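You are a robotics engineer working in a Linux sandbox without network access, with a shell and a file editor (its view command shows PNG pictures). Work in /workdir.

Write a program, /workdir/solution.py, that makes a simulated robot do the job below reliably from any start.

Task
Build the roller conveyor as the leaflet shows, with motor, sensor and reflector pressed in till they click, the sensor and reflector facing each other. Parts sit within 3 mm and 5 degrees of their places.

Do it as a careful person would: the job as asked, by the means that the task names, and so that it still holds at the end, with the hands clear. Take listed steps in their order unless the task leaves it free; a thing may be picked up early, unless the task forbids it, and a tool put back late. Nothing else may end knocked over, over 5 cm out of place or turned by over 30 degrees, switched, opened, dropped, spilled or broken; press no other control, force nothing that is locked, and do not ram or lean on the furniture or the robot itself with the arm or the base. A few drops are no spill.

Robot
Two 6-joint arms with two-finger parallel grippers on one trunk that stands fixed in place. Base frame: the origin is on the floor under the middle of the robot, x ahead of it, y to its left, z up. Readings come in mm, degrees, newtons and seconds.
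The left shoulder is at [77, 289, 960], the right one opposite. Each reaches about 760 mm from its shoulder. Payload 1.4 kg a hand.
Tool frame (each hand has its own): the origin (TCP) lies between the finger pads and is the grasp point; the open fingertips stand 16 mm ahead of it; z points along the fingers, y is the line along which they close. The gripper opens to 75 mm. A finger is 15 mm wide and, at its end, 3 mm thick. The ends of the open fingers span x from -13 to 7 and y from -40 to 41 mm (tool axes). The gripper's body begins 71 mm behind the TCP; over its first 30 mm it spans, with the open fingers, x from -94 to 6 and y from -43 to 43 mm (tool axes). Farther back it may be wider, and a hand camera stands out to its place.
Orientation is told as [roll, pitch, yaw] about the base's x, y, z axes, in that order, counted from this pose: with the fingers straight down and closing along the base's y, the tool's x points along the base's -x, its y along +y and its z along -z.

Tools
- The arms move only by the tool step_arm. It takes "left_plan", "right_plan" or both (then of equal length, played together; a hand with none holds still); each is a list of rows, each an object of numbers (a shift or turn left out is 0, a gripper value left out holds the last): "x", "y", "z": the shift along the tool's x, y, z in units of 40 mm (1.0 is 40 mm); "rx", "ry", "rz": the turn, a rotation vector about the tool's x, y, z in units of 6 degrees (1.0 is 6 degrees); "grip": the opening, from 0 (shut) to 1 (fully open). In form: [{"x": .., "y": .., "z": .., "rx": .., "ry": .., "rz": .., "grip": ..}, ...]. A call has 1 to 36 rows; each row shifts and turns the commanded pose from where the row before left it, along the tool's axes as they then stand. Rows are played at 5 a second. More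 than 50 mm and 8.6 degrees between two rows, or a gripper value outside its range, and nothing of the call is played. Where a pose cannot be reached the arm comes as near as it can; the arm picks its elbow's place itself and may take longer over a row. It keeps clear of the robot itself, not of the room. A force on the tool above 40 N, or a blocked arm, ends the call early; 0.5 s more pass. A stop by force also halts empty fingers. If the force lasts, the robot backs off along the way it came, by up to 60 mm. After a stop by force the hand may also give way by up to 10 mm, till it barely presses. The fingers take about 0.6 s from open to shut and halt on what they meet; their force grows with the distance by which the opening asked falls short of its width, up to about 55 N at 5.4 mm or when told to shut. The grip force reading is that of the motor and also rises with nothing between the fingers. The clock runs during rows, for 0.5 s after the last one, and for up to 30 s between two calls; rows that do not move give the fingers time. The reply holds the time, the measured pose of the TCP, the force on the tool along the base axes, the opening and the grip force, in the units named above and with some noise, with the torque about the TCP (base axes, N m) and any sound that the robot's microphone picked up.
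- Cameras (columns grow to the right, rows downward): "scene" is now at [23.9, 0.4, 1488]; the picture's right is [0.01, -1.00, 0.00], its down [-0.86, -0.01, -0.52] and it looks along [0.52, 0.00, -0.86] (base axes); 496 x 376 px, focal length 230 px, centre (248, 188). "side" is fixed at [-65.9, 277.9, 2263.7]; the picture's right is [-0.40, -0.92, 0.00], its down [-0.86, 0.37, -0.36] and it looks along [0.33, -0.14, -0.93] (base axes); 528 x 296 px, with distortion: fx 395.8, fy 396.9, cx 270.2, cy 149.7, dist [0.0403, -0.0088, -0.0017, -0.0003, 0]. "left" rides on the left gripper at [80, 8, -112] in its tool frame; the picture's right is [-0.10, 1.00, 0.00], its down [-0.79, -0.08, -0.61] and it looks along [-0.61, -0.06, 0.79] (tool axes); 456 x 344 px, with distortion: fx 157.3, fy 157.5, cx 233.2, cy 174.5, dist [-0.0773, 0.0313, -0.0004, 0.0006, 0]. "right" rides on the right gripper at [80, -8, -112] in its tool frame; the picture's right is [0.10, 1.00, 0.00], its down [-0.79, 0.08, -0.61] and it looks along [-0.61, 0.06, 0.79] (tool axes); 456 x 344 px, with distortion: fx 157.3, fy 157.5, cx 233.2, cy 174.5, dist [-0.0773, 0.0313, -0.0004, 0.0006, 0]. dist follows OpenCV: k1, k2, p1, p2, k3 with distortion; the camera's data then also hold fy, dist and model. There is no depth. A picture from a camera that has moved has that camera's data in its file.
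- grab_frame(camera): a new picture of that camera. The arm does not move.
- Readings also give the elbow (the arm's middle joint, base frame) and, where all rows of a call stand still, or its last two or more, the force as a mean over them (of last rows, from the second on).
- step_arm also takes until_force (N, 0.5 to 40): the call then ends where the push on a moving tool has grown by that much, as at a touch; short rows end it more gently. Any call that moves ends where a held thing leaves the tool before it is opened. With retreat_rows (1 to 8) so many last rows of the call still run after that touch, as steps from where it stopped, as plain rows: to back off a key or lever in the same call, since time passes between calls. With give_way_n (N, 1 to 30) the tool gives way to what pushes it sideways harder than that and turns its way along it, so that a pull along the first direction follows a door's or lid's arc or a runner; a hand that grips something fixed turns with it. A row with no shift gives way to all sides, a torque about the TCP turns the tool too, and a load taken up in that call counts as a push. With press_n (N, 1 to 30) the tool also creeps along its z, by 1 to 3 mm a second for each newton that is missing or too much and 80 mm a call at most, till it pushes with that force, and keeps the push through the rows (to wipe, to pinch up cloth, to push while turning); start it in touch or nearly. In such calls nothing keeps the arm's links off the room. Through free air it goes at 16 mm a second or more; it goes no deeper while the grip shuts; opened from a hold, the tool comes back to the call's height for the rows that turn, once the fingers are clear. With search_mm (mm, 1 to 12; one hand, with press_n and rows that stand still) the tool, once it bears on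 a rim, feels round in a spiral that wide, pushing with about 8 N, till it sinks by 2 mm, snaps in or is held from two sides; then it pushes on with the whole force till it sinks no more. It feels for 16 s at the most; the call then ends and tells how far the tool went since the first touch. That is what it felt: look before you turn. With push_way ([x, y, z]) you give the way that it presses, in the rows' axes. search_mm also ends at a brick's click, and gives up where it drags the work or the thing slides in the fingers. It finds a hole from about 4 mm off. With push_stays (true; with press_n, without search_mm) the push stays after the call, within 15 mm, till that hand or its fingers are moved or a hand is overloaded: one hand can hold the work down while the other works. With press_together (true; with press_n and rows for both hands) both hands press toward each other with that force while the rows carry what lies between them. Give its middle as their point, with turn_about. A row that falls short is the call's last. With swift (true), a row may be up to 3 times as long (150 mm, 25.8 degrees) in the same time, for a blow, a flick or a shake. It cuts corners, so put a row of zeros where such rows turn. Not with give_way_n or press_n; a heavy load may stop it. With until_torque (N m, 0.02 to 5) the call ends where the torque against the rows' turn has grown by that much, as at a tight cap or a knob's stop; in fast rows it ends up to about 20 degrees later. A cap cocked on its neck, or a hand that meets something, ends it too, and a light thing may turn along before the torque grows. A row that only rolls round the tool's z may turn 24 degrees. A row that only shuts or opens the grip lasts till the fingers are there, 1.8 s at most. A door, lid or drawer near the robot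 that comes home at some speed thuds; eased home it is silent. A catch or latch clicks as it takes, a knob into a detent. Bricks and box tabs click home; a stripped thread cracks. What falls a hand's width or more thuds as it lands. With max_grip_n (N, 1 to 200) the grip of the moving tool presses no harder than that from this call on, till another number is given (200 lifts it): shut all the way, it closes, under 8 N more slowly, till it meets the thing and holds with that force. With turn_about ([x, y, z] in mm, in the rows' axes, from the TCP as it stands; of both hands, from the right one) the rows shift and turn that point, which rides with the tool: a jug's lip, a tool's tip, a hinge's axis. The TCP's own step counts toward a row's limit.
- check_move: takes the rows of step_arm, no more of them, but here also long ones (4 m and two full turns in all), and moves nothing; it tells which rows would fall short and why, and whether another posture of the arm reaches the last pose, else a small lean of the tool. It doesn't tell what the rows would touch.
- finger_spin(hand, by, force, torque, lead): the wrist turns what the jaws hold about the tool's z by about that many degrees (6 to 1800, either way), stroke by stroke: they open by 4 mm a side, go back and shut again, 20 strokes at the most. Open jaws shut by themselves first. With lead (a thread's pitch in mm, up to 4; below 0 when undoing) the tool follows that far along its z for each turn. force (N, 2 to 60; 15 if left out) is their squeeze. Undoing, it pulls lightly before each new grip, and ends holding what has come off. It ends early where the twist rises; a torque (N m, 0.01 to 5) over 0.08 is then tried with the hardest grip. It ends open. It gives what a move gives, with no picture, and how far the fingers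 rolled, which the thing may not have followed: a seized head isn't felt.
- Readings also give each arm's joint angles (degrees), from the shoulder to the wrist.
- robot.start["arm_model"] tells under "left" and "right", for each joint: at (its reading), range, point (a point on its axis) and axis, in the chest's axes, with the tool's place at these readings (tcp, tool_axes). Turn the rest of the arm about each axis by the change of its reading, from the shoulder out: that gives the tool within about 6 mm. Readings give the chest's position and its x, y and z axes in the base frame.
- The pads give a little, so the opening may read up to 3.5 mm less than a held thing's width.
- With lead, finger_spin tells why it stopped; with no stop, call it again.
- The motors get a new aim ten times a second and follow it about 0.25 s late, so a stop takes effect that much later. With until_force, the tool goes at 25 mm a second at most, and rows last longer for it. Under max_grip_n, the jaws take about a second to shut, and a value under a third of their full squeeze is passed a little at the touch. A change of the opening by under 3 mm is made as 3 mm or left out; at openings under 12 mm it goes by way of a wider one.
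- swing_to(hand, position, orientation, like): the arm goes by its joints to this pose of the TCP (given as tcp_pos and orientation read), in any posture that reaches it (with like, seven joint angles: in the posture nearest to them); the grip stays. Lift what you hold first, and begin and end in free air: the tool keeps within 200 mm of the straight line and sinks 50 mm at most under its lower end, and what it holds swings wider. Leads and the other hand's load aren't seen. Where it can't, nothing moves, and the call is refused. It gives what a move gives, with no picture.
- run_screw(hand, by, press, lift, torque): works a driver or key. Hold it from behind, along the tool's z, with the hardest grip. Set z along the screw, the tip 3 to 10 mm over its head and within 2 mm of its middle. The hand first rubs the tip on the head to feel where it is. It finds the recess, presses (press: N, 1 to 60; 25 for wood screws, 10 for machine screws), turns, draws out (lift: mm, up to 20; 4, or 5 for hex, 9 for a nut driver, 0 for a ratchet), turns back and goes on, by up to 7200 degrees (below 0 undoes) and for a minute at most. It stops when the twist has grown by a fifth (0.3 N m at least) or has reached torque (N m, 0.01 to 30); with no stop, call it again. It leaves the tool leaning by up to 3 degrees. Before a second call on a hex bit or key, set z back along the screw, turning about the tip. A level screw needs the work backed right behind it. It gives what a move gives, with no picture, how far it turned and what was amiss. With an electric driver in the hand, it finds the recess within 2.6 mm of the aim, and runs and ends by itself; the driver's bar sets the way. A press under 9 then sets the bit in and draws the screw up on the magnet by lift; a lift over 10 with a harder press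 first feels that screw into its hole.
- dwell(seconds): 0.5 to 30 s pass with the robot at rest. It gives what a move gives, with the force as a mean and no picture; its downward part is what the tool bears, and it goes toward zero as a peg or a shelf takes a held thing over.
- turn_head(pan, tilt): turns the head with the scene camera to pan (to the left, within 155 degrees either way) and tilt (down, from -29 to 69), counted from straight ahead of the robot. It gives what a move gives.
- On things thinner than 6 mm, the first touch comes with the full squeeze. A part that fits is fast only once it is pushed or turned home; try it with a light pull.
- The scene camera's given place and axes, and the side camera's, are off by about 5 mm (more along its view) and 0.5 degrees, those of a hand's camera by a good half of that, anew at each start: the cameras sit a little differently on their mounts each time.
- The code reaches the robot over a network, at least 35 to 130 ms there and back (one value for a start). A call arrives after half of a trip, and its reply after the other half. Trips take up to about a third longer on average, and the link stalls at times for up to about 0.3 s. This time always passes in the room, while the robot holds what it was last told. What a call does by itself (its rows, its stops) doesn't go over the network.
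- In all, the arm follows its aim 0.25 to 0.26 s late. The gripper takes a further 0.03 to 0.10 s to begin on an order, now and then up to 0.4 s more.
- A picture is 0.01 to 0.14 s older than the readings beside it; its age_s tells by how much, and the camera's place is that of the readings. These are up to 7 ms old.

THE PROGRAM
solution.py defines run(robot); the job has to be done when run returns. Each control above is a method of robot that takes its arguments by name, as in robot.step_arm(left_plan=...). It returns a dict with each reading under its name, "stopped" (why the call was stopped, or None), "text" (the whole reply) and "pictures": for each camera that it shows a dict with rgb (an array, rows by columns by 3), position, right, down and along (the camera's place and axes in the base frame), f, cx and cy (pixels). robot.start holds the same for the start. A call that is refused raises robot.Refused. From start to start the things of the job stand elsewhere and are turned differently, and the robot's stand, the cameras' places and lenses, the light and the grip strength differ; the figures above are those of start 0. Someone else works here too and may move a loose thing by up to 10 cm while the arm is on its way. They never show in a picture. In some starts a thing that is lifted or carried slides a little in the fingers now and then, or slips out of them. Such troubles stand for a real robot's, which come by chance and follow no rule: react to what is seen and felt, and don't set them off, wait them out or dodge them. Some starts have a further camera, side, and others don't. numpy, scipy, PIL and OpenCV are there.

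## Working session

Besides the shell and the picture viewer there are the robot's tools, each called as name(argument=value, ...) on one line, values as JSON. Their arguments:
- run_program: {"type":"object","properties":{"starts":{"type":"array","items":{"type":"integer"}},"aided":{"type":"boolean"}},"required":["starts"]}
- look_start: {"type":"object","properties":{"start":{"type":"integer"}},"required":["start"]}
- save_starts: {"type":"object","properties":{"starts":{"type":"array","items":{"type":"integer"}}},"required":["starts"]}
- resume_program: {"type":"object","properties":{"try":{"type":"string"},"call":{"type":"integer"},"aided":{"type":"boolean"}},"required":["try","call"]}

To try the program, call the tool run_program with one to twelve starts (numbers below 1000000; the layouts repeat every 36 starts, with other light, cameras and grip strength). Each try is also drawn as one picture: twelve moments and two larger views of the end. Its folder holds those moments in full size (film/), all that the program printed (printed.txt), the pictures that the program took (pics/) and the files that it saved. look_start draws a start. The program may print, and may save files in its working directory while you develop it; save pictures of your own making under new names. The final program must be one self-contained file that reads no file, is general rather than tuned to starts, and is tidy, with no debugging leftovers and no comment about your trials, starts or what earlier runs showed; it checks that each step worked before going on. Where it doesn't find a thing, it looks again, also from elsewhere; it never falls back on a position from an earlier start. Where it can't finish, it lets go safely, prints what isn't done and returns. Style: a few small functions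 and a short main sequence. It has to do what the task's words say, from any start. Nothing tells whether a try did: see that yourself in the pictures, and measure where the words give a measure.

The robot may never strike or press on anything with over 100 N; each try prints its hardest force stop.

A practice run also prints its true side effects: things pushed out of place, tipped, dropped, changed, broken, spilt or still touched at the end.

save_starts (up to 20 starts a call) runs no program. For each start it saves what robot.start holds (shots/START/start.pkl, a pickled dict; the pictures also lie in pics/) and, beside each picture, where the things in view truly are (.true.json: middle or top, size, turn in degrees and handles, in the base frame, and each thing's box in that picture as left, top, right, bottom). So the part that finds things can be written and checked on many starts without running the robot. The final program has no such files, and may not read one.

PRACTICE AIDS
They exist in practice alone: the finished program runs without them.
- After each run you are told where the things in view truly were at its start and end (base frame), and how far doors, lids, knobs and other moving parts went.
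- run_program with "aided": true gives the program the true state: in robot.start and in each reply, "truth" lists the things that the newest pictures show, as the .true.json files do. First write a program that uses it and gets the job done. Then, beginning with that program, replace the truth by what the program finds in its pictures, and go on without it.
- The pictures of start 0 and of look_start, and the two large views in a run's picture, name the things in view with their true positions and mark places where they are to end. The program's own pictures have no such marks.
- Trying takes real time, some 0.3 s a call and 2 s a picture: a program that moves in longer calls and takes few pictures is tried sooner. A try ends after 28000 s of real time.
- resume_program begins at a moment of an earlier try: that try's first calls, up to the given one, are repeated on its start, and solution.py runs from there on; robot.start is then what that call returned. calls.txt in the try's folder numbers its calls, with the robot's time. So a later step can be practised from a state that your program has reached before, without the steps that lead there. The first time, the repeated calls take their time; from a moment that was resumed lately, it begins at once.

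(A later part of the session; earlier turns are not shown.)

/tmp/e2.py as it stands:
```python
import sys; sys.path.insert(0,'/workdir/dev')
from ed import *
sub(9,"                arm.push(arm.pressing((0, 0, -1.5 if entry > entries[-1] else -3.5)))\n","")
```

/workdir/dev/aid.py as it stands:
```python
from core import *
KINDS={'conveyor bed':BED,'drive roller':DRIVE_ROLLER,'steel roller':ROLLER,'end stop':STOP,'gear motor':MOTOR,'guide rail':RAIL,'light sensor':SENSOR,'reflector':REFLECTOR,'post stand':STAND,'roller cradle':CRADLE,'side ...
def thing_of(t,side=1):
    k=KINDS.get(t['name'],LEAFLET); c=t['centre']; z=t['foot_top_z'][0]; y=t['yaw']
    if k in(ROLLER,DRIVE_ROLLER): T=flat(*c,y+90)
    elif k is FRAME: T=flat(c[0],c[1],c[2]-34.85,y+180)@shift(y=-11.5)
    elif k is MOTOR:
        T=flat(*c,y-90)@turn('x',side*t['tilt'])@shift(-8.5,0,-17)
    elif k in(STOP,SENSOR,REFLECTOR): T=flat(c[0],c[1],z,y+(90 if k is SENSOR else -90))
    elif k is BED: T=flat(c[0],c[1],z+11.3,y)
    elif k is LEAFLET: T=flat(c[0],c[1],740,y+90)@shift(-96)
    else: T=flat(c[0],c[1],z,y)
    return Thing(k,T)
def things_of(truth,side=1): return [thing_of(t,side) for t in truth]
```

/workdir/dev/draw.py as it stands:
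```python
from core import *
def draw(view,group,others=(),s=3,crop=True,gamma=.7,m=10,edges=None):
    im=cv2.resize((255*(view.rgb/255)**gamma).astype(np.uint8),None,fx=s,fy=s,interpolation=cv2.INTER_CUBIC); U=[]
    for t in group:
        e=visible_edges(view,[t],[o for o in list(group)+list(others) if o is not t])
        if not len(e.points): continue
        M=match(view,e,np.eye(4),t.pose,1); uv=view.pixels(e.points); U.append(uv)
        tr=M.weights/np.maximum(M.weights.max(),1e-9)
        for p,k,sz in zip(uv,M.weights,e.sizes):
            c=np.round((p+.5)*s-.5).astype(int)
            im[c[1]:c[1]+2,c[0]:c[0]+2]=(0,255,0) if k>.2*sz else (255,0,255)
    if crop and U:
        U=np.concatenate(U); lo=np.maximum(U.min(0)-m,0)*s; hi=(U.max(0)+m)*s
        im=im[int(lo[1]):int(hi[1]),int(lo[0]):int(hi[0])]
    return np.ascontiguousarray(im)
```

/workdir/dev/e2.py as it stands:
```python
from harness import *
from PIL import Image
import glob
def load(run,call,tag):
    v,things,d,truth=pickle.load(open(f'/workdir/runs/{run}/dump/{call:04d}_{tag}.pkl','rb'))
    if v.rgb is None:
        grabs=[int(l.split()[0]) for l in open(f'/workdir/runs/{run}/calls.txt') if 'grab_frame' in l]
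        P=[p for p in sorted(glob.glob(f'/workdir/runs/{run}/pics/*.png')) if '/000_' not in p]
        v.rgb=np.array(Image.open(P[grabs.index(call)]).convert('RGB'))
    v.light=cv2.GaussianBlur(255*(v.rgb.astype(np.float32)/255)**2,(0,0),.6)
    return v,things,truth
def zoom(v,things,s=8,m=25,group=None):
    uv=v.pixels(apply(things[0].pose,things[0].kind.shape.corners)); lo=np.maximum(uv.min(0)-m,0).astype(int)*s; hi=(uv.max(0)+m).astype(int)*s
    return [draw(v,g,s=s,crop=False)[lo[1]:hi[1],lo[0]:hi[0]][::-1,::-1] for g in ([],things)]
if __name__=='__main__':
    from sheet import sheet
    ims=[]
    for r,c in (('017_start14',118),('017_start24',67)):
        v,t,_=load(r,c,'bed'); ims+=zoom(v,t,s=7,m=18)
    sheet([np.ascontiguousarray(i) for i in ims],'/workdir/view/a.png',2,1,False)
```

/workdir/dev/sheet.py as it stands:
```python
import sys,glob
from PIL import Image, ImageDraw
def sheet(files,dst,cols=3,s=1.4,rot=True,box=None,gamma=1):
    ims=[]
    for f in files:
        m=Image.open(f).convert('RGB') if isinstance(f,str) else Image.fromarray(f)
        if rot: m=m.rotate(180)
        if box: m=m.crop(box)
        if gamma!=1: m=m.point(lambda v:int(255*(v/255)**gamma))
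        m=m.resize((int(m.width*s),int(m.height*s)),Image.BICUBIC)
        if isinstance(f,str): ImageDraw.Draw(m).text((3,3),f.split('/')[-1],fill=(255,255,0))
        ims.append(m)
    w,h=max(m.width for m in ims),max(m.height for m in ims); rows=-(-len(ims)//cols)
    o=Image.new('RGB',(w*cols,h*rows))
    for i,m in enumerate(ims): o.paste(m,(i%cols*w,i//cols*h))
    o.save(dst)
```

```bash
cd /workdir; cat dev/en1.py; python3 dev/en1.py 035; for s in 114 117 122 123 125 128 130 131; do echo "== $s"; grep -E "TROUBLE|^ *[0-9.]+ +true |END" runs/035_start$s/notes.txt | cut -c1-170; done
```

```text
import sys,glob,re,numpy as np
for f in sorted(glob.glob(f'/workdir/runs/{sys.argv[1]}_start*/notes.txt')):
    L=[l for l in open(f) if ' END ' in l]
    if not L: print(f.split('/')[-2],'-'); continue
    out=[]
    for p in L[0].split('END ')[1].split(' | '):
        m=re.search(r'(.*) (-?[\d.]+),(-?[\d.]+),(-?[\d.]+) y(-?\d+)',p)
        out.append(f'{np.linalg.norm([float(m[i]) for i in (2,3,4)]):.1f}' if m else '?')
    print(f.split('/')[-2],' '.join(out))
035_start112 -
035_start114 0.8 0.5 0.5 1.0 1.4 1.0 2.0 1.2 1.7 1.2 1.4 1.2 0.5
035_start117 0.7 0.1 0.1 0.4 0.7 0.3 0.6 0.9 0.8 0.8 1.8 1.1 0.5
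035_start122 1.4 0.5 1.1 0.4 0.7 1.0 1.4 1.8 0.7 1.2 1.8 0.4 1.2
035_start123 1.3 0.1 1.0 1.5 0.9 1.0 2.1 2.0 0.8 0.8 1.7 0.7 0.5
035_start125 0.4 0.9 0.1 0.3 1.1 1.1 1.5 1.1 1.5 1.3 2.3 1.1 1.1
035_start128 0.9 0.2 0.8 1.5 0.9 1.0 1.2 1.8 1.1 1.6 1.2 1.0 0.4
035_start129 -
035_start130 1.0 1.1 1.1 2.6 2.4 1.5 1.4 1.6 1.3 1.2 2.0 0.3 0.7
035_start131 1.8 0.7 0.7 1.3 1.5 1.0 0.6 0.4 0.4 1.3 1.5 1.2 1.8
035_start134 -
035_start138 -
== 114
269 627s TROUBLE the side frame is not where it was
746 1503s TROUBLE no way to grasp the guide rail
758 1538s TROUBLE no way to grasp the guide rail
770 1572s TROUBLE no way to grasp the guide rail
779 1603s TROUBLE no way to grasp the guide rail
800 1658s TROUBLE the guide rail is not where it was
823 1708s TROUBLE the guide rail is not in the fingers as it should be
898 1868s TROUBLE the guide rail is not where it was
1080 2191s END motor 0.7,-0.3,-0.3 y-180 t0 |  frame 0.0,-0.5,-0.1 y0 t0 |  frame 0.0,-0.5,-0.1 y0 t0 | roller 0.9,0.2,-0.3 y0 t15 | roller 0.0,-1.4,-0.3 y0 t15 | roller 
== 117
711 1314s TROUBLE the guide rail does not go in
977 1761s END motor -0.6,-0.2,-0.3 y-180 t0 |  frame 0.0,0.1,-0.1 y0 t0 |  frame -0.0,-0.1,-0.1 y0 t0 | roller 0.2,0.1,-0.3 y0 t15 | roller -0.3,0.6,-0.3 y0 t15 | roller 
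== 122
301 570s TROUBLE the left arm was held up
567 1002s TROUBLE the steel roller is not where it was
659 1151s TROUBLE the steel roller is not where it was
677 1180s TROUBLE the steel roller is not where it was
693 1208s TROUBLE the steel roller is not where it was
952 1625s TROUBLE the guide rail does not go in
1259 2124s END motor -0.3,-1.3,-0.3 y-180 t0 |  frame 0.0,-0.5,-0.1 y1 t0 |  frame 1.0,-0.5,-0.1 y0 t0 | roller -0.1,0.2,-0.3 y0 t15 | roller -0.0,0.6,-0.3 y1 t15 | rolle
== 123
288 546s TROUBLE the right arm was held up
931 1680s END motor 0.2,-1.3,-0.3 y-180 t0 |  frame 0.0,0.1,-0.1 y0 t0 |  frame 1.0,-0.2,-0.1 y0 t0 | roller 1.1,-1.0,-0.3 y0 t45 | roller 0.7,0.5,-0.3 y0 t15 | roller 0.
== 125
148 342s TROUBLE the right arm was held up
174 393s TROUBLE the right arm was held up
265 584s TROUBLE the side frame is not where it was
346 713s TROUBLE the left arm was held up
1062 2016s END motor -0.2,-0.2,-0.3 y-180 t0 |  frame 0.9,-0.2,-0.1 y-0 t0 |  frame 0.1,0.0,-0.1 y0 t0 | roller -0.0,0.0,-0.3 y0 t15 | roller -0.2,-1.0,-0.3 y0 t45 | roll
== 128
479 952s TROUBLE the steel roller is not where it was
901 1662s END motor -0.2,-0.8,-0.3 y-180 t0 |  frame 0.0,-0.2,-0.1 y0 t0 |  frame 0.1,-0.8,-0.1 y0 t0 | roller -0.3,-1.4,-0.3 y0 t15 | roller -0.3,0.8,-0.3 y0 t15 | rolle
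== 130
173 375s TROUBLE the side frame is not where it was
899 1611s END motor 0.3,-0.9,-0.3 y-180 t0 |  frame 1.0,-0.4,-0.1 y0 t0 |  frame 0.9,-0.7,-0.1 y0 t0 | roller 0.6,-2.5,-0.3 y0 t15 | roller 0.7,-2.3,-0.3 y-0 t15 | roller
== 131
116 243s TROUBLE the sensor is not where it was
159 349s TROUBLE the motor is not in the fingers as it should be
184 398s TROUBLE the motor is not in the fingers as it should be
1025 1855s END motor -0.9,-1.5,-0.3 y-179 t0 |  frame -0.1,0.7,-0.1 y0 t0 |  frame 0.1,-0.7,-0.1 y0 t0 | roller 0.6,1.1,-0.3 y0 t15 | roller -0.0,-1.5,-0.3 y0 t15 | rolle
```

```bash
cd /workdir; cat dev/harness.py; grep -E "slots" runs/035_start114/notes.txt | cut -c1-200; ls runs/035_start114/dump | head -20; sed -n 1,40p dev/ce4.py
```

```text
import os; os.environ['OMP_NUM_THREADS']=os.environ['OPENBLAS_NUM_THREADS']='1'
START=int(os.getcwd().split('start')[-1].split('_')[0]) if 'start' in os.getcwd() else -1
import pickle,time,core,traceback,copyreg
from aid import *
from draw import draw
from PIL import Image
KN={k.name:k for k in vars(core).values() if isinstance(k,Kind)}
def kind_named(n): return KN[n]
copyreg.pickle(Kind,lambda k:(kind_named,(k.name,)))
class Rec:
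    def __init__(s,r,n=0): s.r=r; s.start=r.start; s.Refused=r.Refused; s.n=n; s.t=0; s.truth=[]; s.pic=None
    def __reduce__(s): return (str,('robot',))
    def __getattr__(s,k):
        def f(**a):
            r=getattr(s.r,k)(**a); s.n+=1; s.t=r.get('time_s',s.t)
            if k=='grab_frame': s.truth=r.get('truth') or []
            x=r['text']
            odd=[l for l in x.splitlines() if l.strip() and not l.startswith(('left_','right_','chest','head pan','time','left joints','right joints','stops so far'))]
            if odd and k!='grab_frame': core.note('EVENT',k,odd)
            return r
        return f
def fmt(a):
    if isinstance(a,np.ndarray):
        if a.shape==(6,): a=np.r_[a[:3],np.degrees(a[3:])]
        return '['+' '.join(f'{v:.1f}' for v in a.ravel())+']'
    if isinstance(a,(float,np.floating)): return f'{a:.2f}'
    if isinstance(a,list): return '['+' '.join(map(fmt,a))+']'
    return str(a)
def setup(robot,n=0):
    R=Rec(robot,n); f=open('notes.txt','w'); os.makedirs('ov',exist_ok=True); os.makedirs('dump',exist_ok=True)
    def note(*a,truth=None,view=None,dump=None,seek=None):
        if seek:
            V=[copy.copy(v) for v in seek[0]]
            for v in V: v.light=v.tones=None
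            pickle.dump((V,*seek[1:],truth,R.truth),open(f'dump/{R.n:04d}_seek.pkl','wb'))
            a=a+(next((str((t['centre'],t['yaw'],t.get('tilt'))) for t in sorted(R.truth,key=lambda t:norm(np.array(t['centre'])-(truth.middle if truth else seek[2]))) if KINDS.get(t['name']) is seek[1]),'-'),truth.pose[2,:3] if truth else '')
        s=' '.join(map(fmt,a))
        if truth is not None:
            C=[t for t in things_of(R.truth) if t.kind is truth.kind]
            if C: s+=' off '+fmt(min((truth.middle-t.middle for t in C),key=norm))
        if view is not None and a[0] in('bed','both','check'):
            T=things_of(R.truth); part=view[1][0]; bed=next(t for t in view[1] if t.kind is BED)
            tb=[t for t in T if t.kind is BED]; tp=[t for t in T if t.kind is part.kind]
            if tb and tp:
                tp=min(tp,key=lambda t:norm(t.middle-part.middle)); t=apply(inv(tb[0].pose),tp.middle[None])[0]
                s+=' true '+fmt(t)+' err '+fmt(apply(inv(bed.pose),part.middle[None])[0]-t)
        if view is not None and a[0]=='slots':
            T=things_of(R.truth); tb=[t for t in T if t.kind is BED]
            if tb: s+=' true '+fmt([float(apply(inv(tb[0].pose),t.middle[None])[0][1]) for t in sorted(T,key=lambda t:apply(inv(tb[0].pose),t.middle[None])[0][0]) if t.kind in(*ROLLERS,STOP) and norm(t.middle-tb[0].middle)<125 and t.middle[2]>785])+f' dist {norm(view[0].pose[:3,3]-view[1][0].middle):.0f}'
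        if view is not None:
            try: Image.fromarray(draw(view[0],view[1],s=2,crop=False)[::-1,::-1]).save(f'ov/{R.n:04d}_{a[0]}.jpg',quality=88)
            except Exception as e: s+=f' (draw {e})'
            v=copy.copy(view[0]); v.light=v.tones=None
            pickle.dump((v,view[1],dump,R.truth),open(f'dump/{R.n:04d}_{a[0]}.pkl','wb'))
        print(R.n,f'{R.t:.0f}s',s,file=f,flush=True)
    g=open('trace.txt','w')
    def trace(a,part,r):
        z=lambda v:' '.join(f'{x:.2f}' for x in v)
        print(R.n,a.side[0],len(part)-1,'q',z(a.q),'lag',z(a.aim-a.q),'bias',z(a.bias),'F',r[a.side+'_force'],'w',a.width,file=g,flush=True)
        if r['stopped'] or 'out of reach' in r['text']: print(part.round(1),file=g,flush=True)
    core.note=note; core.trace=trace; core.print=lambda *a:None; return R
def measure(cell,R):
    cell.overview(); T=things_of(R.truth); beds=[t for t in T if t.kind is BED]; out=[]
    if not beds: return
    for st in STEPS:
        seat=Thing(st.kind,beds[0].pose@st.seat); C=[(t,r) for t,r in zip(T,R.truth) if t.kind is st.kind]
        if not C: out.append(st.kind.name[-6:]+' ?'); continue
        t,r=min(C,key=lambda c:norm(c[0].middle-seat.middle)); d=(t.middle-seat.middle)@beds[0].pose[:3,:3]
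        m=180 if st.kind.half_turn else 360; y=(yaw_of(t.pose)-yaw_of(seat.pose)+m/2)%m-m/2
        out.append(f'{st.kind.name[-6:]} {d[0]:.1f},{d[1]:.1f},{d[2]:.1f} y{y:.0f} t{r.get("tilt")}')
    core.note('END',' | '.join(out))
def force_drops(R,steps,spread=50):
    rng=np.random.default_rng(START); insert=core.Fitting.insert; left=list(steps)
    def dropping(f):
        i=next(i for i,s in enumerate(STEPS) if s is f.step)
        if i not in left: return insert(f)
        left.remove(i); arm=f.arm
        for _ in range(50):
            P=shift(*rng.uniform(-spread,spread,2),rng.uniform(55,110))@f.seat@turn('z',rng.uniform(-30,30))
            if effort(arm,(P@inv(arm.hold))[None],75,f.cell.things,10)[0]<15 and clearance(moved(P,f.part.kind.balls),f.cell.things)>15: break
        arm.travel(P@inv(arm.hold),f.cell.things); arm.grip(75); core.note('DROP',f.part.kind.name,(inv(f.seat)@P)[:3,3]); raise Trouble('forced drop')
    core.Fitting.insert=dropping
def job(robot,resume=None,upto=13,troubles=4,skip=(),drops=()):
    if resume:
        cell,first,n=pickle.load(open(resume,'rb')); R=setup(robot,n); cell.robot=R; cell.shaken=False
        for a in cell.arms: a.robot=R
    else: R=setup(robot); cell=Cell(R); first=-1
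    if drops: force_drops(R,drops)
    rec=core.recover; count=[0]
    def recover(c):
        count[0]+=1
        if count[0]>troubles: raise SystemError('too many troubles')
        rec(c)
    core.recover=recover
    mr=core.make_room
    def make_room(c,plan,take):
        if take.cost>28: pickle.dump((c,plan.part,R.truth),open(f'dump/{R.n:04d}_take.pkl','wb'))
        return mr(c,plan,take)
    core.make_room=make_room
    try:
        for i in range(first,upto):
            if i<0: get_to_know(cell); continue
            if i in skip: continue
            pickle.dump((cell,i,R.n),open(f'step{i}.pkl','wb')); core.note('STEP',i,STEPS[i].kind.name)
            count[0]=0; install(cell,STEPS[i])
        print('built',round(time.process_time()))
    except (Trouble,SystemError) as t: print('not finished:',i,t); return
    measure(cell,R)
419 875s slots 1.95 [-0.06] true [-0.76] dist 170
474 970s slots 1.64 [0.16 -1.80] true [-0.76 -2.36] dist 180
537 1080s slots 1.85 [1.04 -1.36 0.84] true [0.24 -1.36 0.03] dist 192
591 1176s slots 2.13 [1.81 -1.54 0.03 -1.63] true [0.24 -1.36 0.03 -1.57] dist 202
670 1350s slots 2.33 [0.94 -1.30 0.83 -1.14 -0.94] true [0.24 -1.40 0.00 -1.57 -1.21] dist 218
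1004 2037s slots 0.75 [-0.51] true [0.24 -1.40 1.00 -1.57 -1.21 -1.30] dist 158
0167_seek.pkl
0182_close.pkl
0184_close.pkl
0187_load.pkl
0190_load.pkl
0206_close.pkl
0208_close.pkl
0211_load.pkl
0214_load.pkl
0233_close.pkl
0235_close.pkl
0238_load.pkl
0242_bed.pkl
0243_both.pkl
0243_load.pkl
0245_bed.pkl
0247_bed.pkl
0249_bed.pkl
0255_bed.pkl
0263_check.pkl
from e2 import *
import sys,re,core
from scipy.optimize import least_squares
core.note=lambda *a,**k:None
def true_bed(run):
    """best bed pose from the last check dump"""
    f=sorted(glob.glob(f'/workdir/runs/{run}/dump/*_check.pkl')+glob.glob(f'/workdir/runs/{run}/dump/*_both.pkl')); T={}
    for g in f[-8:]:
        for t in pickle.load(open(g,'rb'))[3]: T[t['name'],tuple(np.round(np.array(t['centre'])/30))]=t
    T=things_of(T.values()); bed=next(t for t in T if t.kind is BED); rows=[(np.zeros(3),bed.pose[:3,3],np.array([1,1]))]
    for st in STEPS:
        s=Thing(st.kind,st.seat); c=min((t for t in T if t.kind is st.kind),key=lambda t:norm(t.middle-apply(bed.pose,s.middle[None])[0]),default=None)
        if c and norm(c.middle-apply(bed.pose,s.middle[None])[0])<6: rows.append((s.middle,c.middle,np.array([.3,0] if st.kind in(*ROLLERS,STOP) else [.7,.7] if st.kind in CLICKING else [.35,.35])))
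    def res(p):
        B=flat(p[0],p[1],0,p[2]); return np.r_[np.concatenate([(apply(inv(B),b[None])[0]-a)[:2]*w for a,b,w in rows]),p[2]-yaw_of(bed.pose)]
    p=least_squares(res,[*bed.pose[:2,3],yaw_of(bed.pose)]).x
    return flat(p[0],p[1],bed.pose[2,3],p[2]),bed.pose
def cases(prefix):
    for f in sorted(glob.glob(f'/workdir/runs/{prefix}_start*/notes.txt')):
        run=f.split('/')[-2]; L=open(f).read().splitlines()
        if not any(' END ' in l for l in L): continue
        B,B0=true_bed(run); step=-1
        for l in L:
            w=l.split()
            if w[2]=='STEP': step=int(w[3])
            if step in (3,4,5,6,7,10):
                if w[2]=='centre': c=float(re.findall(r'\[(.*?)\]',l)[1].split()[0]); cc=int(w[0])
                if w[2]=='both': both=int(w[0])
                if w[2]=='check': yield run,step,c,float(re.search(r'\[(.*?)\]',l)[1].split()[0]),both,int(w[0]),B,B0
def truth_y(truth,step,B,B0):
    T=things_of(truth); b=next((t for t in T if t.kind is BED),None)
    if b is None or norm(b.pose[:3,3]-B0[:3,3])>.1: return np.nan
    s=Thing(STEPS[step].kind,B@STEPS[step].seat); t=min((t for t in T if t.kind is s.kind),key=lambda t:norm(t.middle-s.middle)); return (inv(B)@shift(*t.middle))[1,3]
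if __name__=='__main__':
  R=[]
  for run,step,c,k,both,check,B,B0 in cases(sys.argv[1]):
    v,th,truth=load(run,check,'check'); t=truth_y(truth,step,B,B0); t0=truth_y(load(run,both,'both')[2],step,B,B0)
    part,asm=th[0],[x for x in th[1:] if x is not th[0]]; bed=next(x for x in asm if x.kind is BED); home=bed.pose@STEPS[step].seat
    part.pose=home
    for _ in range(2): part.pose=fit([v],[part],part.pose,(6,1,.5,.1,.3,.5),COARSE[3:],asm).motion@part.pose
```

```bash
cd /workdir; ls runs/035_start114; sed -n '/STEP 8/,/STEP 10/p' runs/035_start114/notes.txt | grep -vE " nudge | view " | cut -c1-150 | awk 'NR<75'
```

```text
calls.txt
dump
film
film.png
notes.txt
ov
pics
printed.txt
solution.py
step0.pkl
step1.pkl
step10.pkl
step11.pkl
step12.pkl
step2.pkl
step3.pkl
step4.pkl
step5.pkl
step6.pkl
step7.pkl
step8.pkl
step9.pkl
trace.txt
670 1350s STEP 8 guide rail
674 1360s refresh guide rail 1.00 1.12 1.13 off [0.7 -5.7 -0.7]
674 1360s twins [1.12] [0.47] [3.23]
674 1360s room [1.52] [guide rail]
674 1360s take guide rail 1.52 left 6 34.00
677 1368s refresh guide rail 1.00 1.23 0.96 off [0.2 -5.7 -0.7]
677 1368s twins [1.23] [0.54] [5.01]
680 1372s close 30 0.90 121.83 [0.4 0.2 0.2 0.1 -0.0 0.1]
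680 1372s close 30 0.88 239.98 [0.2 -0.0 0.2 0.1 -0.0 0.1]
682 1374s close 0 0.89 106.49 [-0.1 0.2 -0.4 0.1 -0.0 -0.1]
682 1374s close 0 0.88 346.68 [-0.0 0.0 -0.0 0.1 -0.0 -0.0]
682 1374s twins [0.98] [0.24] [6.22]
683 1376s gripped 13.00 14 [0.8 1.2 0.0 0.2 -0.1 -0.0]
685 1379s load 0.77 0 [0.8 0.1 3.6 -0.0 -2.6 -0.1] 12.70
687 1388s watch 4.87 408.55 85.39
690 1397s bed [0.9 -1.1 51.0 -0.3 -0.2 -0.0] true [1.5 44.1 106.7] err [-0.4 1.3 10.4]
691 1397s load 0.86 0 [-0.3 -0.1 4.7 0.0 2.7 0.0] 12.70
691 1397s both [0.2 -1.4 46.3 -0.4 2.5 -0.0] true [1.5 44.1 106.7] err [-0.5 1.2 5.7]
693 1400s bed [1.2 2.1 18.8 0.7 -0.7 0.1] true [2.3 48.1 82.7] err [-0.8 0.5 2.2]
693 1400s aimed [0.2 -0.3 0.8 0.1 -0.3 -0.1] [0.3 -0.2 1.0] 1
694 1402s dipped 11.50 [-0.8 0.1 5.3 -0.6 0.3 0.1]
695 1402s bed [-0.4 -0.1 5.5 -0.6 0.2 -0.1] true [0.4 46.0 69.7] err [-0.3 0.5 1.9]
698 1405s bed [-0.2 -0.0 0.9 -0.7 0.1 -0.0] true [1.4 46.1 65.7] err [-1.1 0.6 1.3]
699 1405s centre [0.3 0.6] [0.7 0.9] 0.84
700 1405s bed [-0.2 -0.0 0.9 -0.7 0.1 -0.0] true [1.4 46.1 65.7] err [-1.1 0.6 1.3]
701 1405s load 0.84 0 [-0.5 -0.0 0.3 -0.0 0.3 -0.0] 12.70
701 1405s both [0.4 -0.0 0.7 -0.7 0.3 -0.0] true [1.4 46.1 65.7] err [-0.6 0.6 1.1]
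701 1405s seated 0.91 1.09 0.66 1.27
706 1411s check True 0.84 0 [0.6 -0.4 0.7 0.5 0.2 -0.1] true [1.4 45.1 65.7] err [-0.5 1.1 1.1]
706 1411s STEP 9 guide rail
712 1428s find guide rail 0.80 0.61 [337.7 -181.9 756.1] off [-84.3 -279.9 -60.9]
712 1428s find guide rail 0.65 0.61 [337.7 -181.9 756.1] off [-84.3 -279.9 -60.9]
715 1434s refresh cradle 0.98 1.18 1.46 off [1.3 -8.7 0.5]
715 1434s refresh stand 0.81 1.05 1.43 off [1.6 -8.2 0.1]
715 1434s refresh end stop 0.99 1.21 1.36 off [3.6 -9.4 -0.7]
715 1434s refresh sensor 0.95 0.92 3.53 off [2.9 -7.0 -0.6]
715 1434s spot [337.7 -181.9 756.1] None 1
715 1434s find guide rail 0.70 0.45 [339.5 -204.4 755.0] off [-82.5 -302.4 -62.0]
715 1434s find guide rail 0.55 0.45 [339.5 -204.4 755.0] off [-82.5 -302.4 -62.0]
720 1447s spot [700.0 360.0 755.0] None 1
720 1447s find guide rail 0.70 0.61 [337.7 -181.9 756.1] off [-84.3 -279.9 -60.9]
720 1447s find guide rail 0.55 0.61 [337.7 -181.9 756.1] off [-84.3 -279.9 -60.9]
725 1459s refresh guide rail 0.53 0.46 22.46 off [-82.9 -302.2 -61.9]
725 1459s twins [0.46] [-0.05] [0.42]
725 1459s refresh cradle 0.70 0.96 1.04 off [1.0 -8.5 -0.1]
725 1459s refresh stand 0.75 1.05 0.34 off [1.3 -8.3 0.0]
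725 1459s refresh end stop 0.94 1.14 0.42 off [3.3 -9.6 -0.8]
725 1459s refresh sensor 0.73 0.76 0.59 off [3.0 -7.3 -0.6]
725 1459s spot [339.1 -204.2 755.1] guide rail 1
728 1463s refresh guide rail 0.51 0.49 2.66 off [-81.9 -304.4 -61.0]
728 1463s twins [0.49] [-0.06] [0.85]
728 1463s refresh end stop 1.00 1.12 1.55 off [2.9 -8.4 -0.4]
728 1463s refresh reflector 0.95 1.00 1.61 off [3.8 -7.4 -0.3]
728 1463s spot [340.1 -206.4 756.0] guide rail 2
731 1468s refresh guide rail 0.51 0.38 16.05 off [-82.7 -288.4 -60.7]
731 1468s refresh stand 0.83 1.15 0.57 off [1.6 -8.2 0.1]
731 1468s refresh end stop 0.88 1.00 1.77 off [3.4 -9.8 -0.7]
731 1468s refresh sensor 0.95 0.91 0.91 off [3.5 -7.7 -0.7]
731 1468s refresh reflector 0.95 0.90 2.20 off [4.4 -8.6 -0.5]
731 1468s spot [340.1 -206.4 756.0] guide rail 3
731 1468s find guide rail 0.70 0.28 [287.8 -215.1 756.8] off [-134.2 -313.1 -60.2]
731 1468s find guide rail 0.55 0.28 [287.8 -215.1 756.8] off [-134.2 -313.1 -60.2]
734 1473s refresh cradle 1.00 1.10 2.14 off [1.3 -8.7 1.3]
734 1473s refresh stand 0.83 1.20 0.55 off [1.5 -7.9 -0.0]
734 1473s refresh reflector 0.95 0.92 1.33 off [5.2 -9.1 -0.8]
737 1478s refresh cradle 1.00 1.15 1.00 off [1.2 -9.2 0.8]
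737 1478s refresh stand 0.81 1.10 0.74 off [1.7 -8.5 -0.2]
737 1478s refresh end stop 1.00 1.19 0.68 off [3.3 -9.5 -0.5]
737 1478s refresh sensor 0.95 0.87 1.02 off [3.3 -7.2 -0.8]
740 1482s refresh cradle 0.84 1.15 1.17 off [1.2 -10.0 1.4]
740 1482s refresh stand 0.86 1.18 0.72 off [1.6 -8.0 -0.0]
740 1482s refresh sensor 0.79 0.74 1.93 off [2.7 -5.6 -0.7]
740 1482s refresh reflector 0.95 0.98 3.07 off [4.0 -7.3 -0.2]
740 1482s fallen [0 0.48 0.54 0.13 0.31 0.57 0.31 0.28 0.13 0.45 0.14 0.34 0.47 0.48 0.07 0.14 0.36]
```

```bash
cd /workdir; for x in 122:301 123:288 125:148 125:174 125:346; do s=${x%:*}; n=${x#*:}; echo "== $x"; awk -v n=$n '$1>=n-4 && $1<=n' runs/035_start$s/notes.txt | grep -vE " view " | cut -c1-230 | tail -5; done
```

```text
== 122:301
298 566s load 0.69 0 [-0.4 -0.2 0.3 -0.1 -0.1 0.1] 5.80
298 566s both [-0.4 0.8 1.8 -0.0 1.3 -0.4] true [0.0 57.0 36.7] err [0.5 1.3 -0.1]
298 566s seated 2.14 4.92 1.77 4.45
300 569s EVENT step_arm [left hand out of reach, approached as far as the arm can: row 1 (row 1: the arm can't take that pose from this posture; short by 0.0 mm and 3.0 degrees)]
301 570s TROUBLE the left arm was held up
== 123:288
286 543s load 0.66 5 [-10.0 0.5 3.1 -0.1 2.3 -0.3] 20.60
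287 545s EVENT step_arm [right hand out of reach, approached as far as the arm can: row 6 (row 6: the arm would meet the robot's body; short by 10.0 mm and 0.0 degrees)]
288 546s TROUBLE the right arm was held up
== 125:148
145 330s gripped 55.50 57 [0.6 0.4 0.1 -0.5 -0.1 -0.1]
147 332s load 0.78 0 [0.2 -0.5 0.5 0.2 0.3 0.0] 55.50
147 332s detour inf 7.19
148 342s EVENT step_arm [heard: thud stopped in row 10 (right hand): the held thing left the tool; the commanded pose is now the measured one]
148 342s TROUBLE the right arm was held up
== 125:174
172 389s close 0 0.74 262.19 [-0.2 -0.4 -1.8 0.1 0.2 -0.2]
172 389s twins [0.92 0.60 0.74 0.69] [0.84 0.62 -0.07 0.52] [5.30 3.67 2.15 3.89]
173 391s gripped 55.10 57 [0.4 -0.4 -1.5 0.0 0.3 -0.1]
174 393s EVENT step_arm [stopped in row 7 (right hand): the held thing left the tool; the commanded pose is now the measured one]
174 393s TROUBLE the right arm was held up
== 125:346
342 706s twins [0.67 0.67] [0 0] [3.52 3.13]
343 707s gripped 5.90 6.00 [-5.0 1.2 -4.4 0.6 1.4 0.3]
345 709s load 0.78 0 [-0.1 -0.2 -0.9 -0.0 -0.3 -0.0] 5.90
346 713s EVENT step_arm [stopped in row 8 (left hand): the held thing left the tool; the commanded pose is now the measured one]
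346 713s TROUBLE the left arm was held up
```

```bash
cd /workdir; awk '$1>=740 && $1<=930' runs/035_start114/notes.txt | grep -vE " nudge | view | twins | fallen " | grep -vE "refresh (cradle|stand|end stop|sensor|reflector)" | cut -c1-160 | awk 'NR<70'; cat dev/pic.py; sed -n 1,12p runs/035_start114/calls.txt | cut -c1-100
```

```text
740 1482s seek guide rail 0.57 ([422.0, 98.0, 817.0], -92.0, 0) [-0.0 1.0 -0.1] off [-132.7 -321.6 -75.7]
746 1503s refresh guide rail 0.46 0.47 1.59 off [-131.7 -321.4 -75.4]
746 1503s room [inf] [guide rail]
746 1503s take guide rail inf left 0 None
746 1503s TROUBLE no way to grasp the guide rail
754 1526s follow 0.89 1.22 off [0.6 -7.7 -0.4]
758 1538s refresh guide rail 0.32 0.45 0.67 off [-131.8 -322.0 -75.3]
758 1538s room [inf] [guide rail]
758 1538s take guide rail inf left 0 None
758 1538s TROUBLE no way to grasp the guide rail
766 1561s follow 0.89 1.24 off [0.6 -7.7 -0.4]
770 1572s refresh guide rail 0.37 0.50 3.38 off [-131.2 -318.8 -75.3]
770 1572s room [inf] [guide rail]
770 1572s take guide rail inf left 0 None
770 1572s TROUBLE no way to grasp the guide rail
775 1592s follow 0.88 1.14 off [0.6 -7.7 -0.4]
779 1603s refresh guide rail 0.39 0.36 2.93 off [-130.2 -321.1 -75.0]
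779 1603s room [inf] [guide rail]
779 1603s take guide rail inf left 0 None
779 1603s TROUBLE no way to grasp the guide rail
784 1622s follow 0.89 1.20 off [0.6 -7.7 -0.4]
788 1633s refresh guide rail 0.18 0.18 6.70 off [-131.9 -325.1 -75.9]
800 1658s seek guide rail 0.55 ([422.0, 98.0, 817.0], -92.0, 0) [0.0 -1.0 -0.2] off [-134.7 -304.8 -65.3]
800 1658s TROUBLE the guide rail is not where it was
804 1668s follow 0.89 1.20 off [0.6 -7.7 -0.4]
807 1675s refresh guide rail 0.70 0.53 8.06 off [-134.2 -302.6 -63.8]
807 1675s room [37.74] [guide rail]
807 1675s take guide rail 37.74 right 246 50.00
810 1690s refresh guide rail 0.61 0.42 3.98 off [-134.4 -306.1 -62.3]
812 1693s close 30 0.56 90.39 [0.0 -0.4 -0.1 0.0 -0.1 -0.4]
812 1693s close 30 0.52 178.40 [0.0 -0.5 -0.3 0.0 -0.1 -0.2]
814 1695s close 0 0.55 85.88 [-0.3 -0.9 0.4 -0.1 -0.2 -0.1]
814 1695s close 0 0.53 265.04 [-0.1 0.2 0.1 0.0 -0.3 -0.0]
816 1698s gripped 0.00 16 [-4.9 1.2 -2.2 1.2 1.6 0.2]
818 1701s gripped 0.00 16 [-4.8 1.3 -2.2 1.2 1.6 0.1]
821 1706s gripped 0.00 16 [-8.2 -0.1 -5.9 0.8 2.6 0.3]
823 1708s TROUBLE the guide rail is not in the fingers as it should be
831 1723s follow 0.89 1.21 off [0.6 -7.7 -0.4]
834 1731s refresh guide rail 0.77 -0.05 5.88 off [-136.8 -309.0 -61.9]
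843 1746s seek guide rail 0.54 ([422.0, 98.0, 817.0], -92.0, 0) [0.0 1.0 0.0] off [-67.2 -308.8 -68.8]
847 1757s find guide rail 0.80 0.58 [351.5 -183.6 756.0] off [-70.5 -281.6 -61.0]
847 1757s find guide rail 0.65 0.58 [351.5 -183.6 756.0] off [-70.5 -281.6 -61.0]
850 1763s spot [351.5 -183.6 756.0] None 1
850 1763s find guide rail 0.70 0.42 [351.6 -184.5 755.9] off [-70.4 -282.5 -61.1]
850 1763s find guide rail 0.55 0.42 [351.6 -184.5 755.9] off [-70.4 -282.5 -61.1]
855 1778s spot [700.0 360.0 755.0] None 1
855 1778s find guide rail 0.70 0.58 [351.5 -183.6 756.0] off [-70.5 -281.6 -61.0]
855 1778s find guide rail 0.55 0.58 [351.5 -183.6 756.0] off [-70.5 -281.6 -61.0]
860 1792s refresh guide rail 0.56 0.43 24.90 off [-68.1 -306.4 -61.8]
860 1792s spot [353.9 -208.4 755.2] guide rail 1
863 1797s refresh guide rail 0.51 0.47 1.52 off [-67.4 -307.5 -61.2]
863 1797s spot [354.6 -209.5 755.8] guide rail 2
866 1802s refresh guide rail 0.51 0.41 0.72 off [-67.8 -307.2 -61.5]
866 1802s spot [354.2 -209.2 755.5] guide rail 3
866 1802s find guide rail 0.70 0.27 [300.9 -209.7 755.6] off [-121.1 -307.7 -61.4]
866 1802s find guide rail 0.55 0.27 [300.9 -209.7 755.6] off [-121.1 -307.7 -61.4]
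875 1816s seek guide rail 0.52 ([422.0, 98.0, 817.0], -92.0, 0) [-0.0 1.0 -0.0] off [-118.3 -308.4 -69.6]
878 1824s spot [205.0 -480.0 755.0] None 1
878 1824s find guide rail 0.70 0.34 [298.3 -219.4 755.9] off [-123.7 -317.4 -61.1]
878 1824s find guide rail 0.55 0.34 [298.3 -219.4 755.9] off [-123.7 -317.4 -61.1]
881 1831s spot [595.0 -510.0 755.0] None 1
881 1831s find guide rail 0.70 0.38 [298.3 -219.4 755.9] off [-123.7 -317.4 -61.1]
881 1831s find guide rail 0.55 0.38 [298.3 -219.4 755.9] off [-123.7 -317.4 -61.1]
884 1837s spot [190.0 -270.0 755.0] None 1
884 1837s find guide rail 0.70 0.37 [299.0 -227.6 755.9] off [-123.0 -325.6 -61.1]
884 1837s find guide rail 0.55 0.37 [299.0 -227.6 755.9] off [-123.0 -325.6 -61.1]
889 1849s spot [475.0 270.0 755.0] None 1
889 1849s find guide rail 0.70 0.30 [313.6 -219.5 756.0] off [-108.4 -317.5 -61.0]
889 1849s find guide rail 0.55 0.30 [313.6 -219.5 756.0] off [-108.4 -317.5 -61.0]
import sys,glob,re,numpy as np
from PIL import Image
from sheet import sheet
def pic(run,call):
    d=f'/workdir/runs/{run}'; calls=[int(l.split()[0]) for l in open(d+'/calls.txt') if 'grab_frame' in l]
    fs=sorted((f for f in glob.glob(d+'/pics/*.png') if not f.split('/')[-1].startswith('000')),key=lambda f:int(f.split('/')[-1].split('_')[0]))
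    return fs[calls.index(call)]
if __name__=='__main__':
    ims=[]
    for a in sys.argv[3:]:
        run,c=a.split(':'); f=pic(run.replace('s','_start'),int(c)); im=np.array(Image.open(f).convert('RGB')); ims.append(im if 'scene' in f else np.ascontiguousarray(im[::-1,::-1]))
    sheet(ims,'/workdir/view/a.png',int(sys.argv[1]),float(sys.argv[2]),False)
1 2.3 s swing_to
2 4.1 s swing_to
3 5.4 s turn_head
4 5.5 s grab_frame
5 20.5 s step_arm
6 21.3 s swing_to
7 21.4 s grab_frame
8 25.9 s step_arm
9 26.8 s swing_to
10 26.9 s grab_frame
11 33.1 s step_arm
12 33.9 s swing_to
```

```bash
cd /workdir; cat src/p7_find.py
```

```text
# ---------------------------------------------------------------- finding things on the table

COLOURS = {      # lightness and its spread, redness and greenness (all as against the table's), and how telling it is
    'table': (0, 0.1, 0, 0, 0), 'paper': (0.05, 0.2, -0.05, -0.01, 1), 'steel': (-0.4, 0.4, -0.04, -0.008, 0.5),
    'slate': (-0.7, 0.2, -0.09, -0.02, 3), 'black': (-1.4, 0.4, -0.05, -0.015, 0.8), 'wood': (-0.45, 0.3, 0.11, -0.01, 1),
    'yellow': (-0.35, 0.45, 0.28, 0.09, 1), 'red': (-0.9, 0.45, 0.35, -0.15, 1.5), 'orange': (-0.7, 0.45, 0.39, -0.07, 1.5),
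    'green': (-0.7, 0.4, -0.14, 0.22, 3), 'blue': (-0.7, 0.45, -0.32, -0.09, 1.5), 'hole': (-1.4, 1, 0, 0, 0)}
HOLDERS = CRADLE, STAND
WORK_AREA = np.array([(150, -620), (800, 680)])


def grid(area, step, z):
    x, y = np.meshgrid(*[np.arange(low, high, step) for low, high in area.T], indexing='ij')
    return np.dstack([x, y, 0 * x + z])


def table_colour(views):
    points = grid(WORK_AREA + [(80, 150), (-200, -150)], 20, TABLE).reshape(-1, 3)
    return np.median(np.concatenate([sample(v.rgb, v.pixels(points[unhidden(v, points, [])])) for v in views]), 0)


def likeness(rgb, colour):
    """How like a colour these pixels are, from 0 to 1; they are given in units of the table's colour."""
    light, spread, redness, greenness, _ = COLOURS[colour]
    r, g, b = np.moveaxis(rgb, -1, 0)
    total, hue = r + g + b + 0.15, complex(redness, greenness)
    off = ((r - b + 1j * (g - (r + b) / 2)) / total - hue) * np.exp(-1j * np.angle(hue))
    along, across = off.real / (0.014 + 0.3 * abs(hue)), off.imag / (0.012 + 0.07 * abs(hue))
    return np.exp(-0.5 * (((np.log(total / 3.15) - light) / spread) ** 2 + along ** 2 + across ** 2))


def balance(view, table):
    """Give a view its colours in units of the table's, with broad light and shade evened out."""
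    rgb = np.float32(view.rgb / table)
    grey = rgb.mean(2) + 1e-3
    bare = likeness(rgb / grey[..., None], 'table') * view.mask * np.minimum(grey, 1) ** 4
    shade = cv2.blur(bare * grey + 0.01, (41, 41)) / cv2.blur(bare + 0.01, (41, 41))
    view.tones = rgb / shade[..., None]


def evidence(view, pixels, feature):
    """For a colour: 1 where it shows, -1 on bare ground, else 0. For 'edge': the doubled direction of slopes."""
    if feature == 'edge':
        dx, dy = np.gradient(np.log(sample(view.light, pixels) @ np.ones(3, np.float32) + 12))
        return (dx + 1j * dy) ** 2 / (dx * dx + dy * dy + 0.01)
    rgb = sample(view.tones, pixels)
    return np.log((likeness(rgb, feature) + 0.05) / (sum(likeness(rgb, ground) for ground in view.grounds) + 0.05)) / 3


def table_rim(view):
    """Points all round the table's top."""
    points = grid(WORK_AREA + [(-50, -150), (250, 150)], 6, TABLE)
    bare = np.uint8(likeness(sample(view.tones, view.pixels(points)), 'table') > 0.03)
    _, labels, stats, _ = cv2.connectedComponentsWithStats(cv2.erode(bare, np.ones((3, 3))))
    hull = cv2.convexHull(np.float32(points[labels == 1 + stats[1:, 4].argmax(), :2]))[:, 0]
    rim = np.linspace(hull, np.roll(hull, -1, 0), 20, axis=1).reshape(-1, 2)
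    return np.c_[rim, np.full(len(rim), TABLE)]


def rivals(kind, things):
    """The things with which this kind cannot share a place: parts may lie on the wooden holders."""
    return [t for t in things if t.kind not in HOLDERS or kind in HOLDERS]


def unexplained(view, rim, things):
    """A mask of the pixels on the table that none of these things accounts for."""
    mask = cv2.fillPoly(0 * view.mask, [np.int32(view.pixels(rim))], 1) & view.mask
    for thing in things:
        for solid in thing.kind.shape.solids:
            corners = apply(thing.pose, solid.corners)
            if apply(inv(view.pose), corners)[:, 2].min() > 10:
                view.outline(corners, mask, grow=1)
    return mask


def probes(shape, rest):
    """Rows of a point, the feature to look for there, and its weight."""
    def some(rows, count):
        return rows[np.random.default_rng(0).permutation(len(rows))[:count]]

    rows, shares = [], {c: COLOURS[c][4] for c in shape.colours if COLOURS[c][4]}
    for colour, share in shares.items():
        points = some(shape.patches[shape.colours == colour, :3], 48 // len(shares))
        rows += [(point, colour, share / sum(shares.values()) / len(points)) for point in apply(rest, points)]
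    edges = np.c_[apply(rest, shape.points), shape.tangents @ rest[:3, :3].T]
    edges = some(edges[np.abs(edges[:, 5]) < np.abs(edges[:, 5]).min() + 0.3], 50)
    return rows + [(e[:3], 'edge', -complex(e[3], -e[4]) ** 2 * 1.2 / len(edges)) for e in edges]


def layer(views, masks, points, feature):
    """A map of the views' mean evidence for a feature on a level grid of points."""
    total, count = 0, 1
    for view, mask in zip(views, masks):
        pixels = view.pixels(points)
        count += sample(view.mask, pixels, cv2.INTER_NEAREST)
        total += sample(mask, pixels, cv2.INTER_NEAREST) * evidence(view, pixels, feature)
    return np.complex64(total / count)


def proposals(views, masks, kind, rests, area):
    """Try a kind of thing in each of these poses, turned and shifted all over an area. Yield distinct poses, the likeliest first."""
    radius, span = kind.shape.radius, 40 if kind is LEAFLET else 90 if kind.half_turn else 180
    step = max(4, radius / 28)
    margin = int(norm(kind.shape.corners, axis=1).max() / step) + 3
    spots, wide = grid(area, step, TABLE), grid(area + np.array([[-margin], [margin + 1]]) * step, step, TABLE)
    maps, found, chosen = functools.cache(lambda z, feature: layer(views, masks, wide + [0, 0, z + 3], feature)), [], []
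    for rest in rests:
        points, features, weights = (np.array(column) for column in zip(*probes(kind.shape, rest)))
        layers = [maps(z, feature) for z, feature in zip(np.round(points[:, 2] / (1.5 * step)) * 1.5 * step, features)]
        for yaw in np.arange(-span, span, min(12, 80 * step / radius)):
            cells = np.round(apply(turn('z', yaw), points)[:, :2] / step).astype(int) + margin
            turned = np.complex64(weights * np.exp(-2j * np.radians(yaw) * (features == 'edge')))
            total = sum(values[i:i + spots.shape[0], j:j + spots.shape[1]] * weight
                        for (i, j), values, weight in zip(cells.tolist(), layers, turned)).real.copy()
            peaks = np.flatnonzero(total == cv2.dilate(total, np.ones((5, 5))))
            found += [(total.flat[i], spots.reshape(-1, 3)[i], yaw, rest) for i in peaks[np.argsort(-total.flat[peaks])[:4]]]
    for _, spot, yaw, rest in sorted(found, key=lambda f: -f[0]):
        pose = flat(*spot, yaw) @ rest
        if all(distance(kind, pose, other) > 3 * step + 0.15 * radius for other in chosen):
            chosen.append(pose)
            yield pose


def distance(kind, A, B):
    """How far the corners of a thing move between two poses."""
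    corners = kind.shape.corners
    return min(norm(apply(A @ turn('z', 180 * half), corners) - apply(B, corners), axis=1).max()
               for half in {0, kind.half_turn})


def lies_on(plate, point):
    return plate.kind.shape.holds(apply(inv(plate.pose), point[None]) * [1, 1, 0] + [0, 0, -1 if plate.kind is BED else 1])[0]


def rested(kind, pose, things):
    """The nearest pose in which a thing lies flat, on the table or on a wooden holder. On other things it may lie anyhow."""
    rest = min([*kind.rests, *kind.falls], key=lambda r: norm(r[2, :3] - pose[2, :3]))
    level = flat(0, 0, 0, yaw_of(pose @ inv(rest))) @ rest
    middle = apply(pose, kind.shape.middle[None])
    under = {t.kind for t in things if t.kind in (BED, *HOLDERS) and lies_on(t, middle[0])}
    level = shift(*(middle - apply(level, kind.shape.middle[None]))[0, :2], TABLE + 8 * bool(under)) @ level
    propped = distance(kind, pose, level) > 10 and clearance(moved(pose, kind.balls), things, 0) < 6
    return pose if BED in under or propped else level


def shown_patches(view, thing, others):
    """The pixels of the patches on a thing's faces, and how large each one shows."""
    patches = thing.kind.shape.patches
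    points, normals = apply(thing.pose, patches[:, :3]), patches[:, 3:6] @ thing.pose[:3, :3].T
    areas = np.maximum(((view.pose[:3, 3] - points) * normals).sum(1), 0) * patches[:, 6]
    return view.pixels(points), areas * unhidden(view, points, [thing, *others]) + 1e-9


def colour_support(view, thing, others):
    """The mean evidence for a thing's colours where a view shows its faces."""
    (pixels, areas), colours = shown_patches(view, thing, others), thing.kind.shape.colours
    if thing.kind in ROLLERS:
        body = areas * (np.abs(thing.kind.shape.patches[:, 0]) < 40)
        if body.sum() > 100 and (evidence(view, pixels, 'green') @ body > 0.19 * body.sum()) != (thing.kind is DRIVE_ROLLER):
            return -0.6
    support = {c: evidence(view, pixels[colours == c], c) @ areas[colours == c] / (areas[colours == c].sum() + 1)
               for c in np.unique(colours)}
    mean = np.average([0.35, *support.values()], weights=[0.7] + [COLOURS[colour][4] for colour in support]) - 0.35
    return max(mean, -0.15) if thing.kind is FRAME else mean      # a frame may mirror the table


def marking_support(view, thing, others):
    """How the red light from a thing's faces correlates with its marking."""
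    if not thing.kind.marking:
        return 0
    (pixels, areas), colours = shown_patches(view, thing, others), thing.kind.shape.colours
    spread = np.cov(colours == thing.kind.marking[0], np.log(sample(view.light, pixels)[:, 0] + 2),
                    aweights=areas * np.isin(colours, thing.kind.marking))
    return spread[0, 1] / np.sqrt((spread[0, 0] + 0.002) * (spread[1, 1] + 0.05))


def examine(view, kind, pose, others):
    """Fit a resting thing to a view from about this pose; return it with a score from about 0 to 2."""
    thing = Thing(kind, rested(kind, pose, others))
    found = fit([view], [thing], shift(*thing.middle), (6, 6, 1.5, 0.5, 0.5, 500 / kind.shape.radius), COARSE[2:8], others)
    thing.pose = found.motion @ thing.pose
    crowded = clearance(moved(thing.pose, kind.balls), rivals(kind, others), 0) < -6
    edges = visible_edges(view, [thing], others)
    shown = np.sqrt(edges.lengths @ edges.sizes / (kind.shape.lengths @ np.where(kind.shape.smooth, 0.1, 0.45)))
    return thing, (found.quality + colour_support(view, thing, others)) * shown - crowded


def scan(view, kind, pose, others):
    """Examine a pose, and others along the thing's length, of which its long edges tell nothing."""
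    shifts = [x for x in (0, -8, 8, -16, 16, -24, 24, -40, 40) if abs(x) < kind.shape.radius / 3]
    found = [examine(view, kind, pose @ shift(x), others) for x in shifts]
    return found[np.argmax([score - 0.04 * bool(x) for (_, score), x in zip(found, shifts)])]


def judge(views, kind, pose, others):
    """Examine a pose in the three views that show it best."""
    points = apply(pose, kind.shape.points[::8])
    worth = np.array([unhidden(v, points, others).mean() * v.f[0] / norm(v.pose[:3, 3] - pose[:3, 3]) for v in views]) ** 2
    best = np.argsort(-worth)[:3]
    things, scores = zip(*[examine(views[i], kind, pose, others) for i in best])
    return things[np.argmax(scores * worth[best] ** 0.2)], np.average(scores, weights=worth[best] + 1e-9)


def find(views, kind, area, rim, others):
    """The best match for a kind of thing at rest within an area, and its score."""
    masks = [unexplained(view, rim, rivals(kind, others)) for view in views]
    found = [judge(views, kind, pose, others) for pose in itertools.islice(proposals(views, masks, kind, kind.rests, area), 4)]
    best = max(found, key=lambda f: f[1])
    return max([best] + [judge(views, kind, best[0].pose @ twin, others) for twin in kind.twins[1:]], key=lambda f: f[1])


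def tumbles(kind, heights):
    """Poses in which a part may have come to lie after a fall, with its lowest point at one of these heights."""
    for rest in [*kind.rests, *kind.falls]:
        x, y, z = np.ptp(apply(rest, kind.shape.corners), axis=0) / 2
        slopes = [[np.degrees(np.arcsin(rise / half)) for rise in range(-36, 37, 12) if abs(rise) < 0.7 * half] for half in (x, max(y, z))]
        for pitch, roll, height in itertools.product(*slopes, heights):
            pose = turn('y', pitch) @ turn('x', roll) @ rest
            yield shift(z=height - apply(pose, kind.shape.corners)[:, 2].min()) @ pose


def find_fallen(views, kind, area, rim, others):
    """The best match for a part that may lie anyhow within an area, on or against other things, and its score."""
    bed = next(t for t in others if t.kind is BED)
    heights = (0, 11, 23, 35, 47, 59, 70) if norm(bed.middle[:2] - area.mean(0)) < 260 else (0, 8)
    masks = [unexplained(view, rim, [t for t in rivals(kind, others) if not t.fitted and t is not bed]) for view in views]
    poses = proposals(views, masks, kind, tumbles(kind, heights), area)
    found = [(None, 0)]
    for pose in itertools.islice((p for p in itertools.islice(poses, 200) if abs(clearance(moved(p, kind.balls), others)) < 8), 16):
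        thing = Thing(kind, pose)
        for blurs in (COARSE[:4], COARSE[3:7]):
            frame = thing.pose @ shift(*kind.shape.middle)
            thing.pose = fit(views, [thing], frame, (8, 8, 8, 0.1 if kind in ROLLERS else 8, 8, 8), blurs, others).motion @ thing.pose
        found.append((thing, judge(views, kind, thing.pose, others)[1] + np.mean([marking_support(v, thing, others) for v in views]) / 3))
    note('fallen', [f[1] for f in found])  #dbg
    return max(found, key=lambda f: f[1])


def orient(view, part, others):
    """Tell which way round a part lies, by this view and the earlier ones. Return whether that has changed."""
    twins = [scan(view, part.kind, part.pose @ twin, others) for twin in part.kind.twins]
    votes = part.votes + np.array([score + marking_support(view, thing, others) for thing, score in twins])
    note('twins', [t[1] for t in twins], [marking_support(view, t[0], others) for t in twins], list(votes))  #dbg
    best = votes.argmax()
    part.pose, part.votes = twins[best][0].pose if best else part.pose, np.roll(votes, -best)
    return best > 0
```

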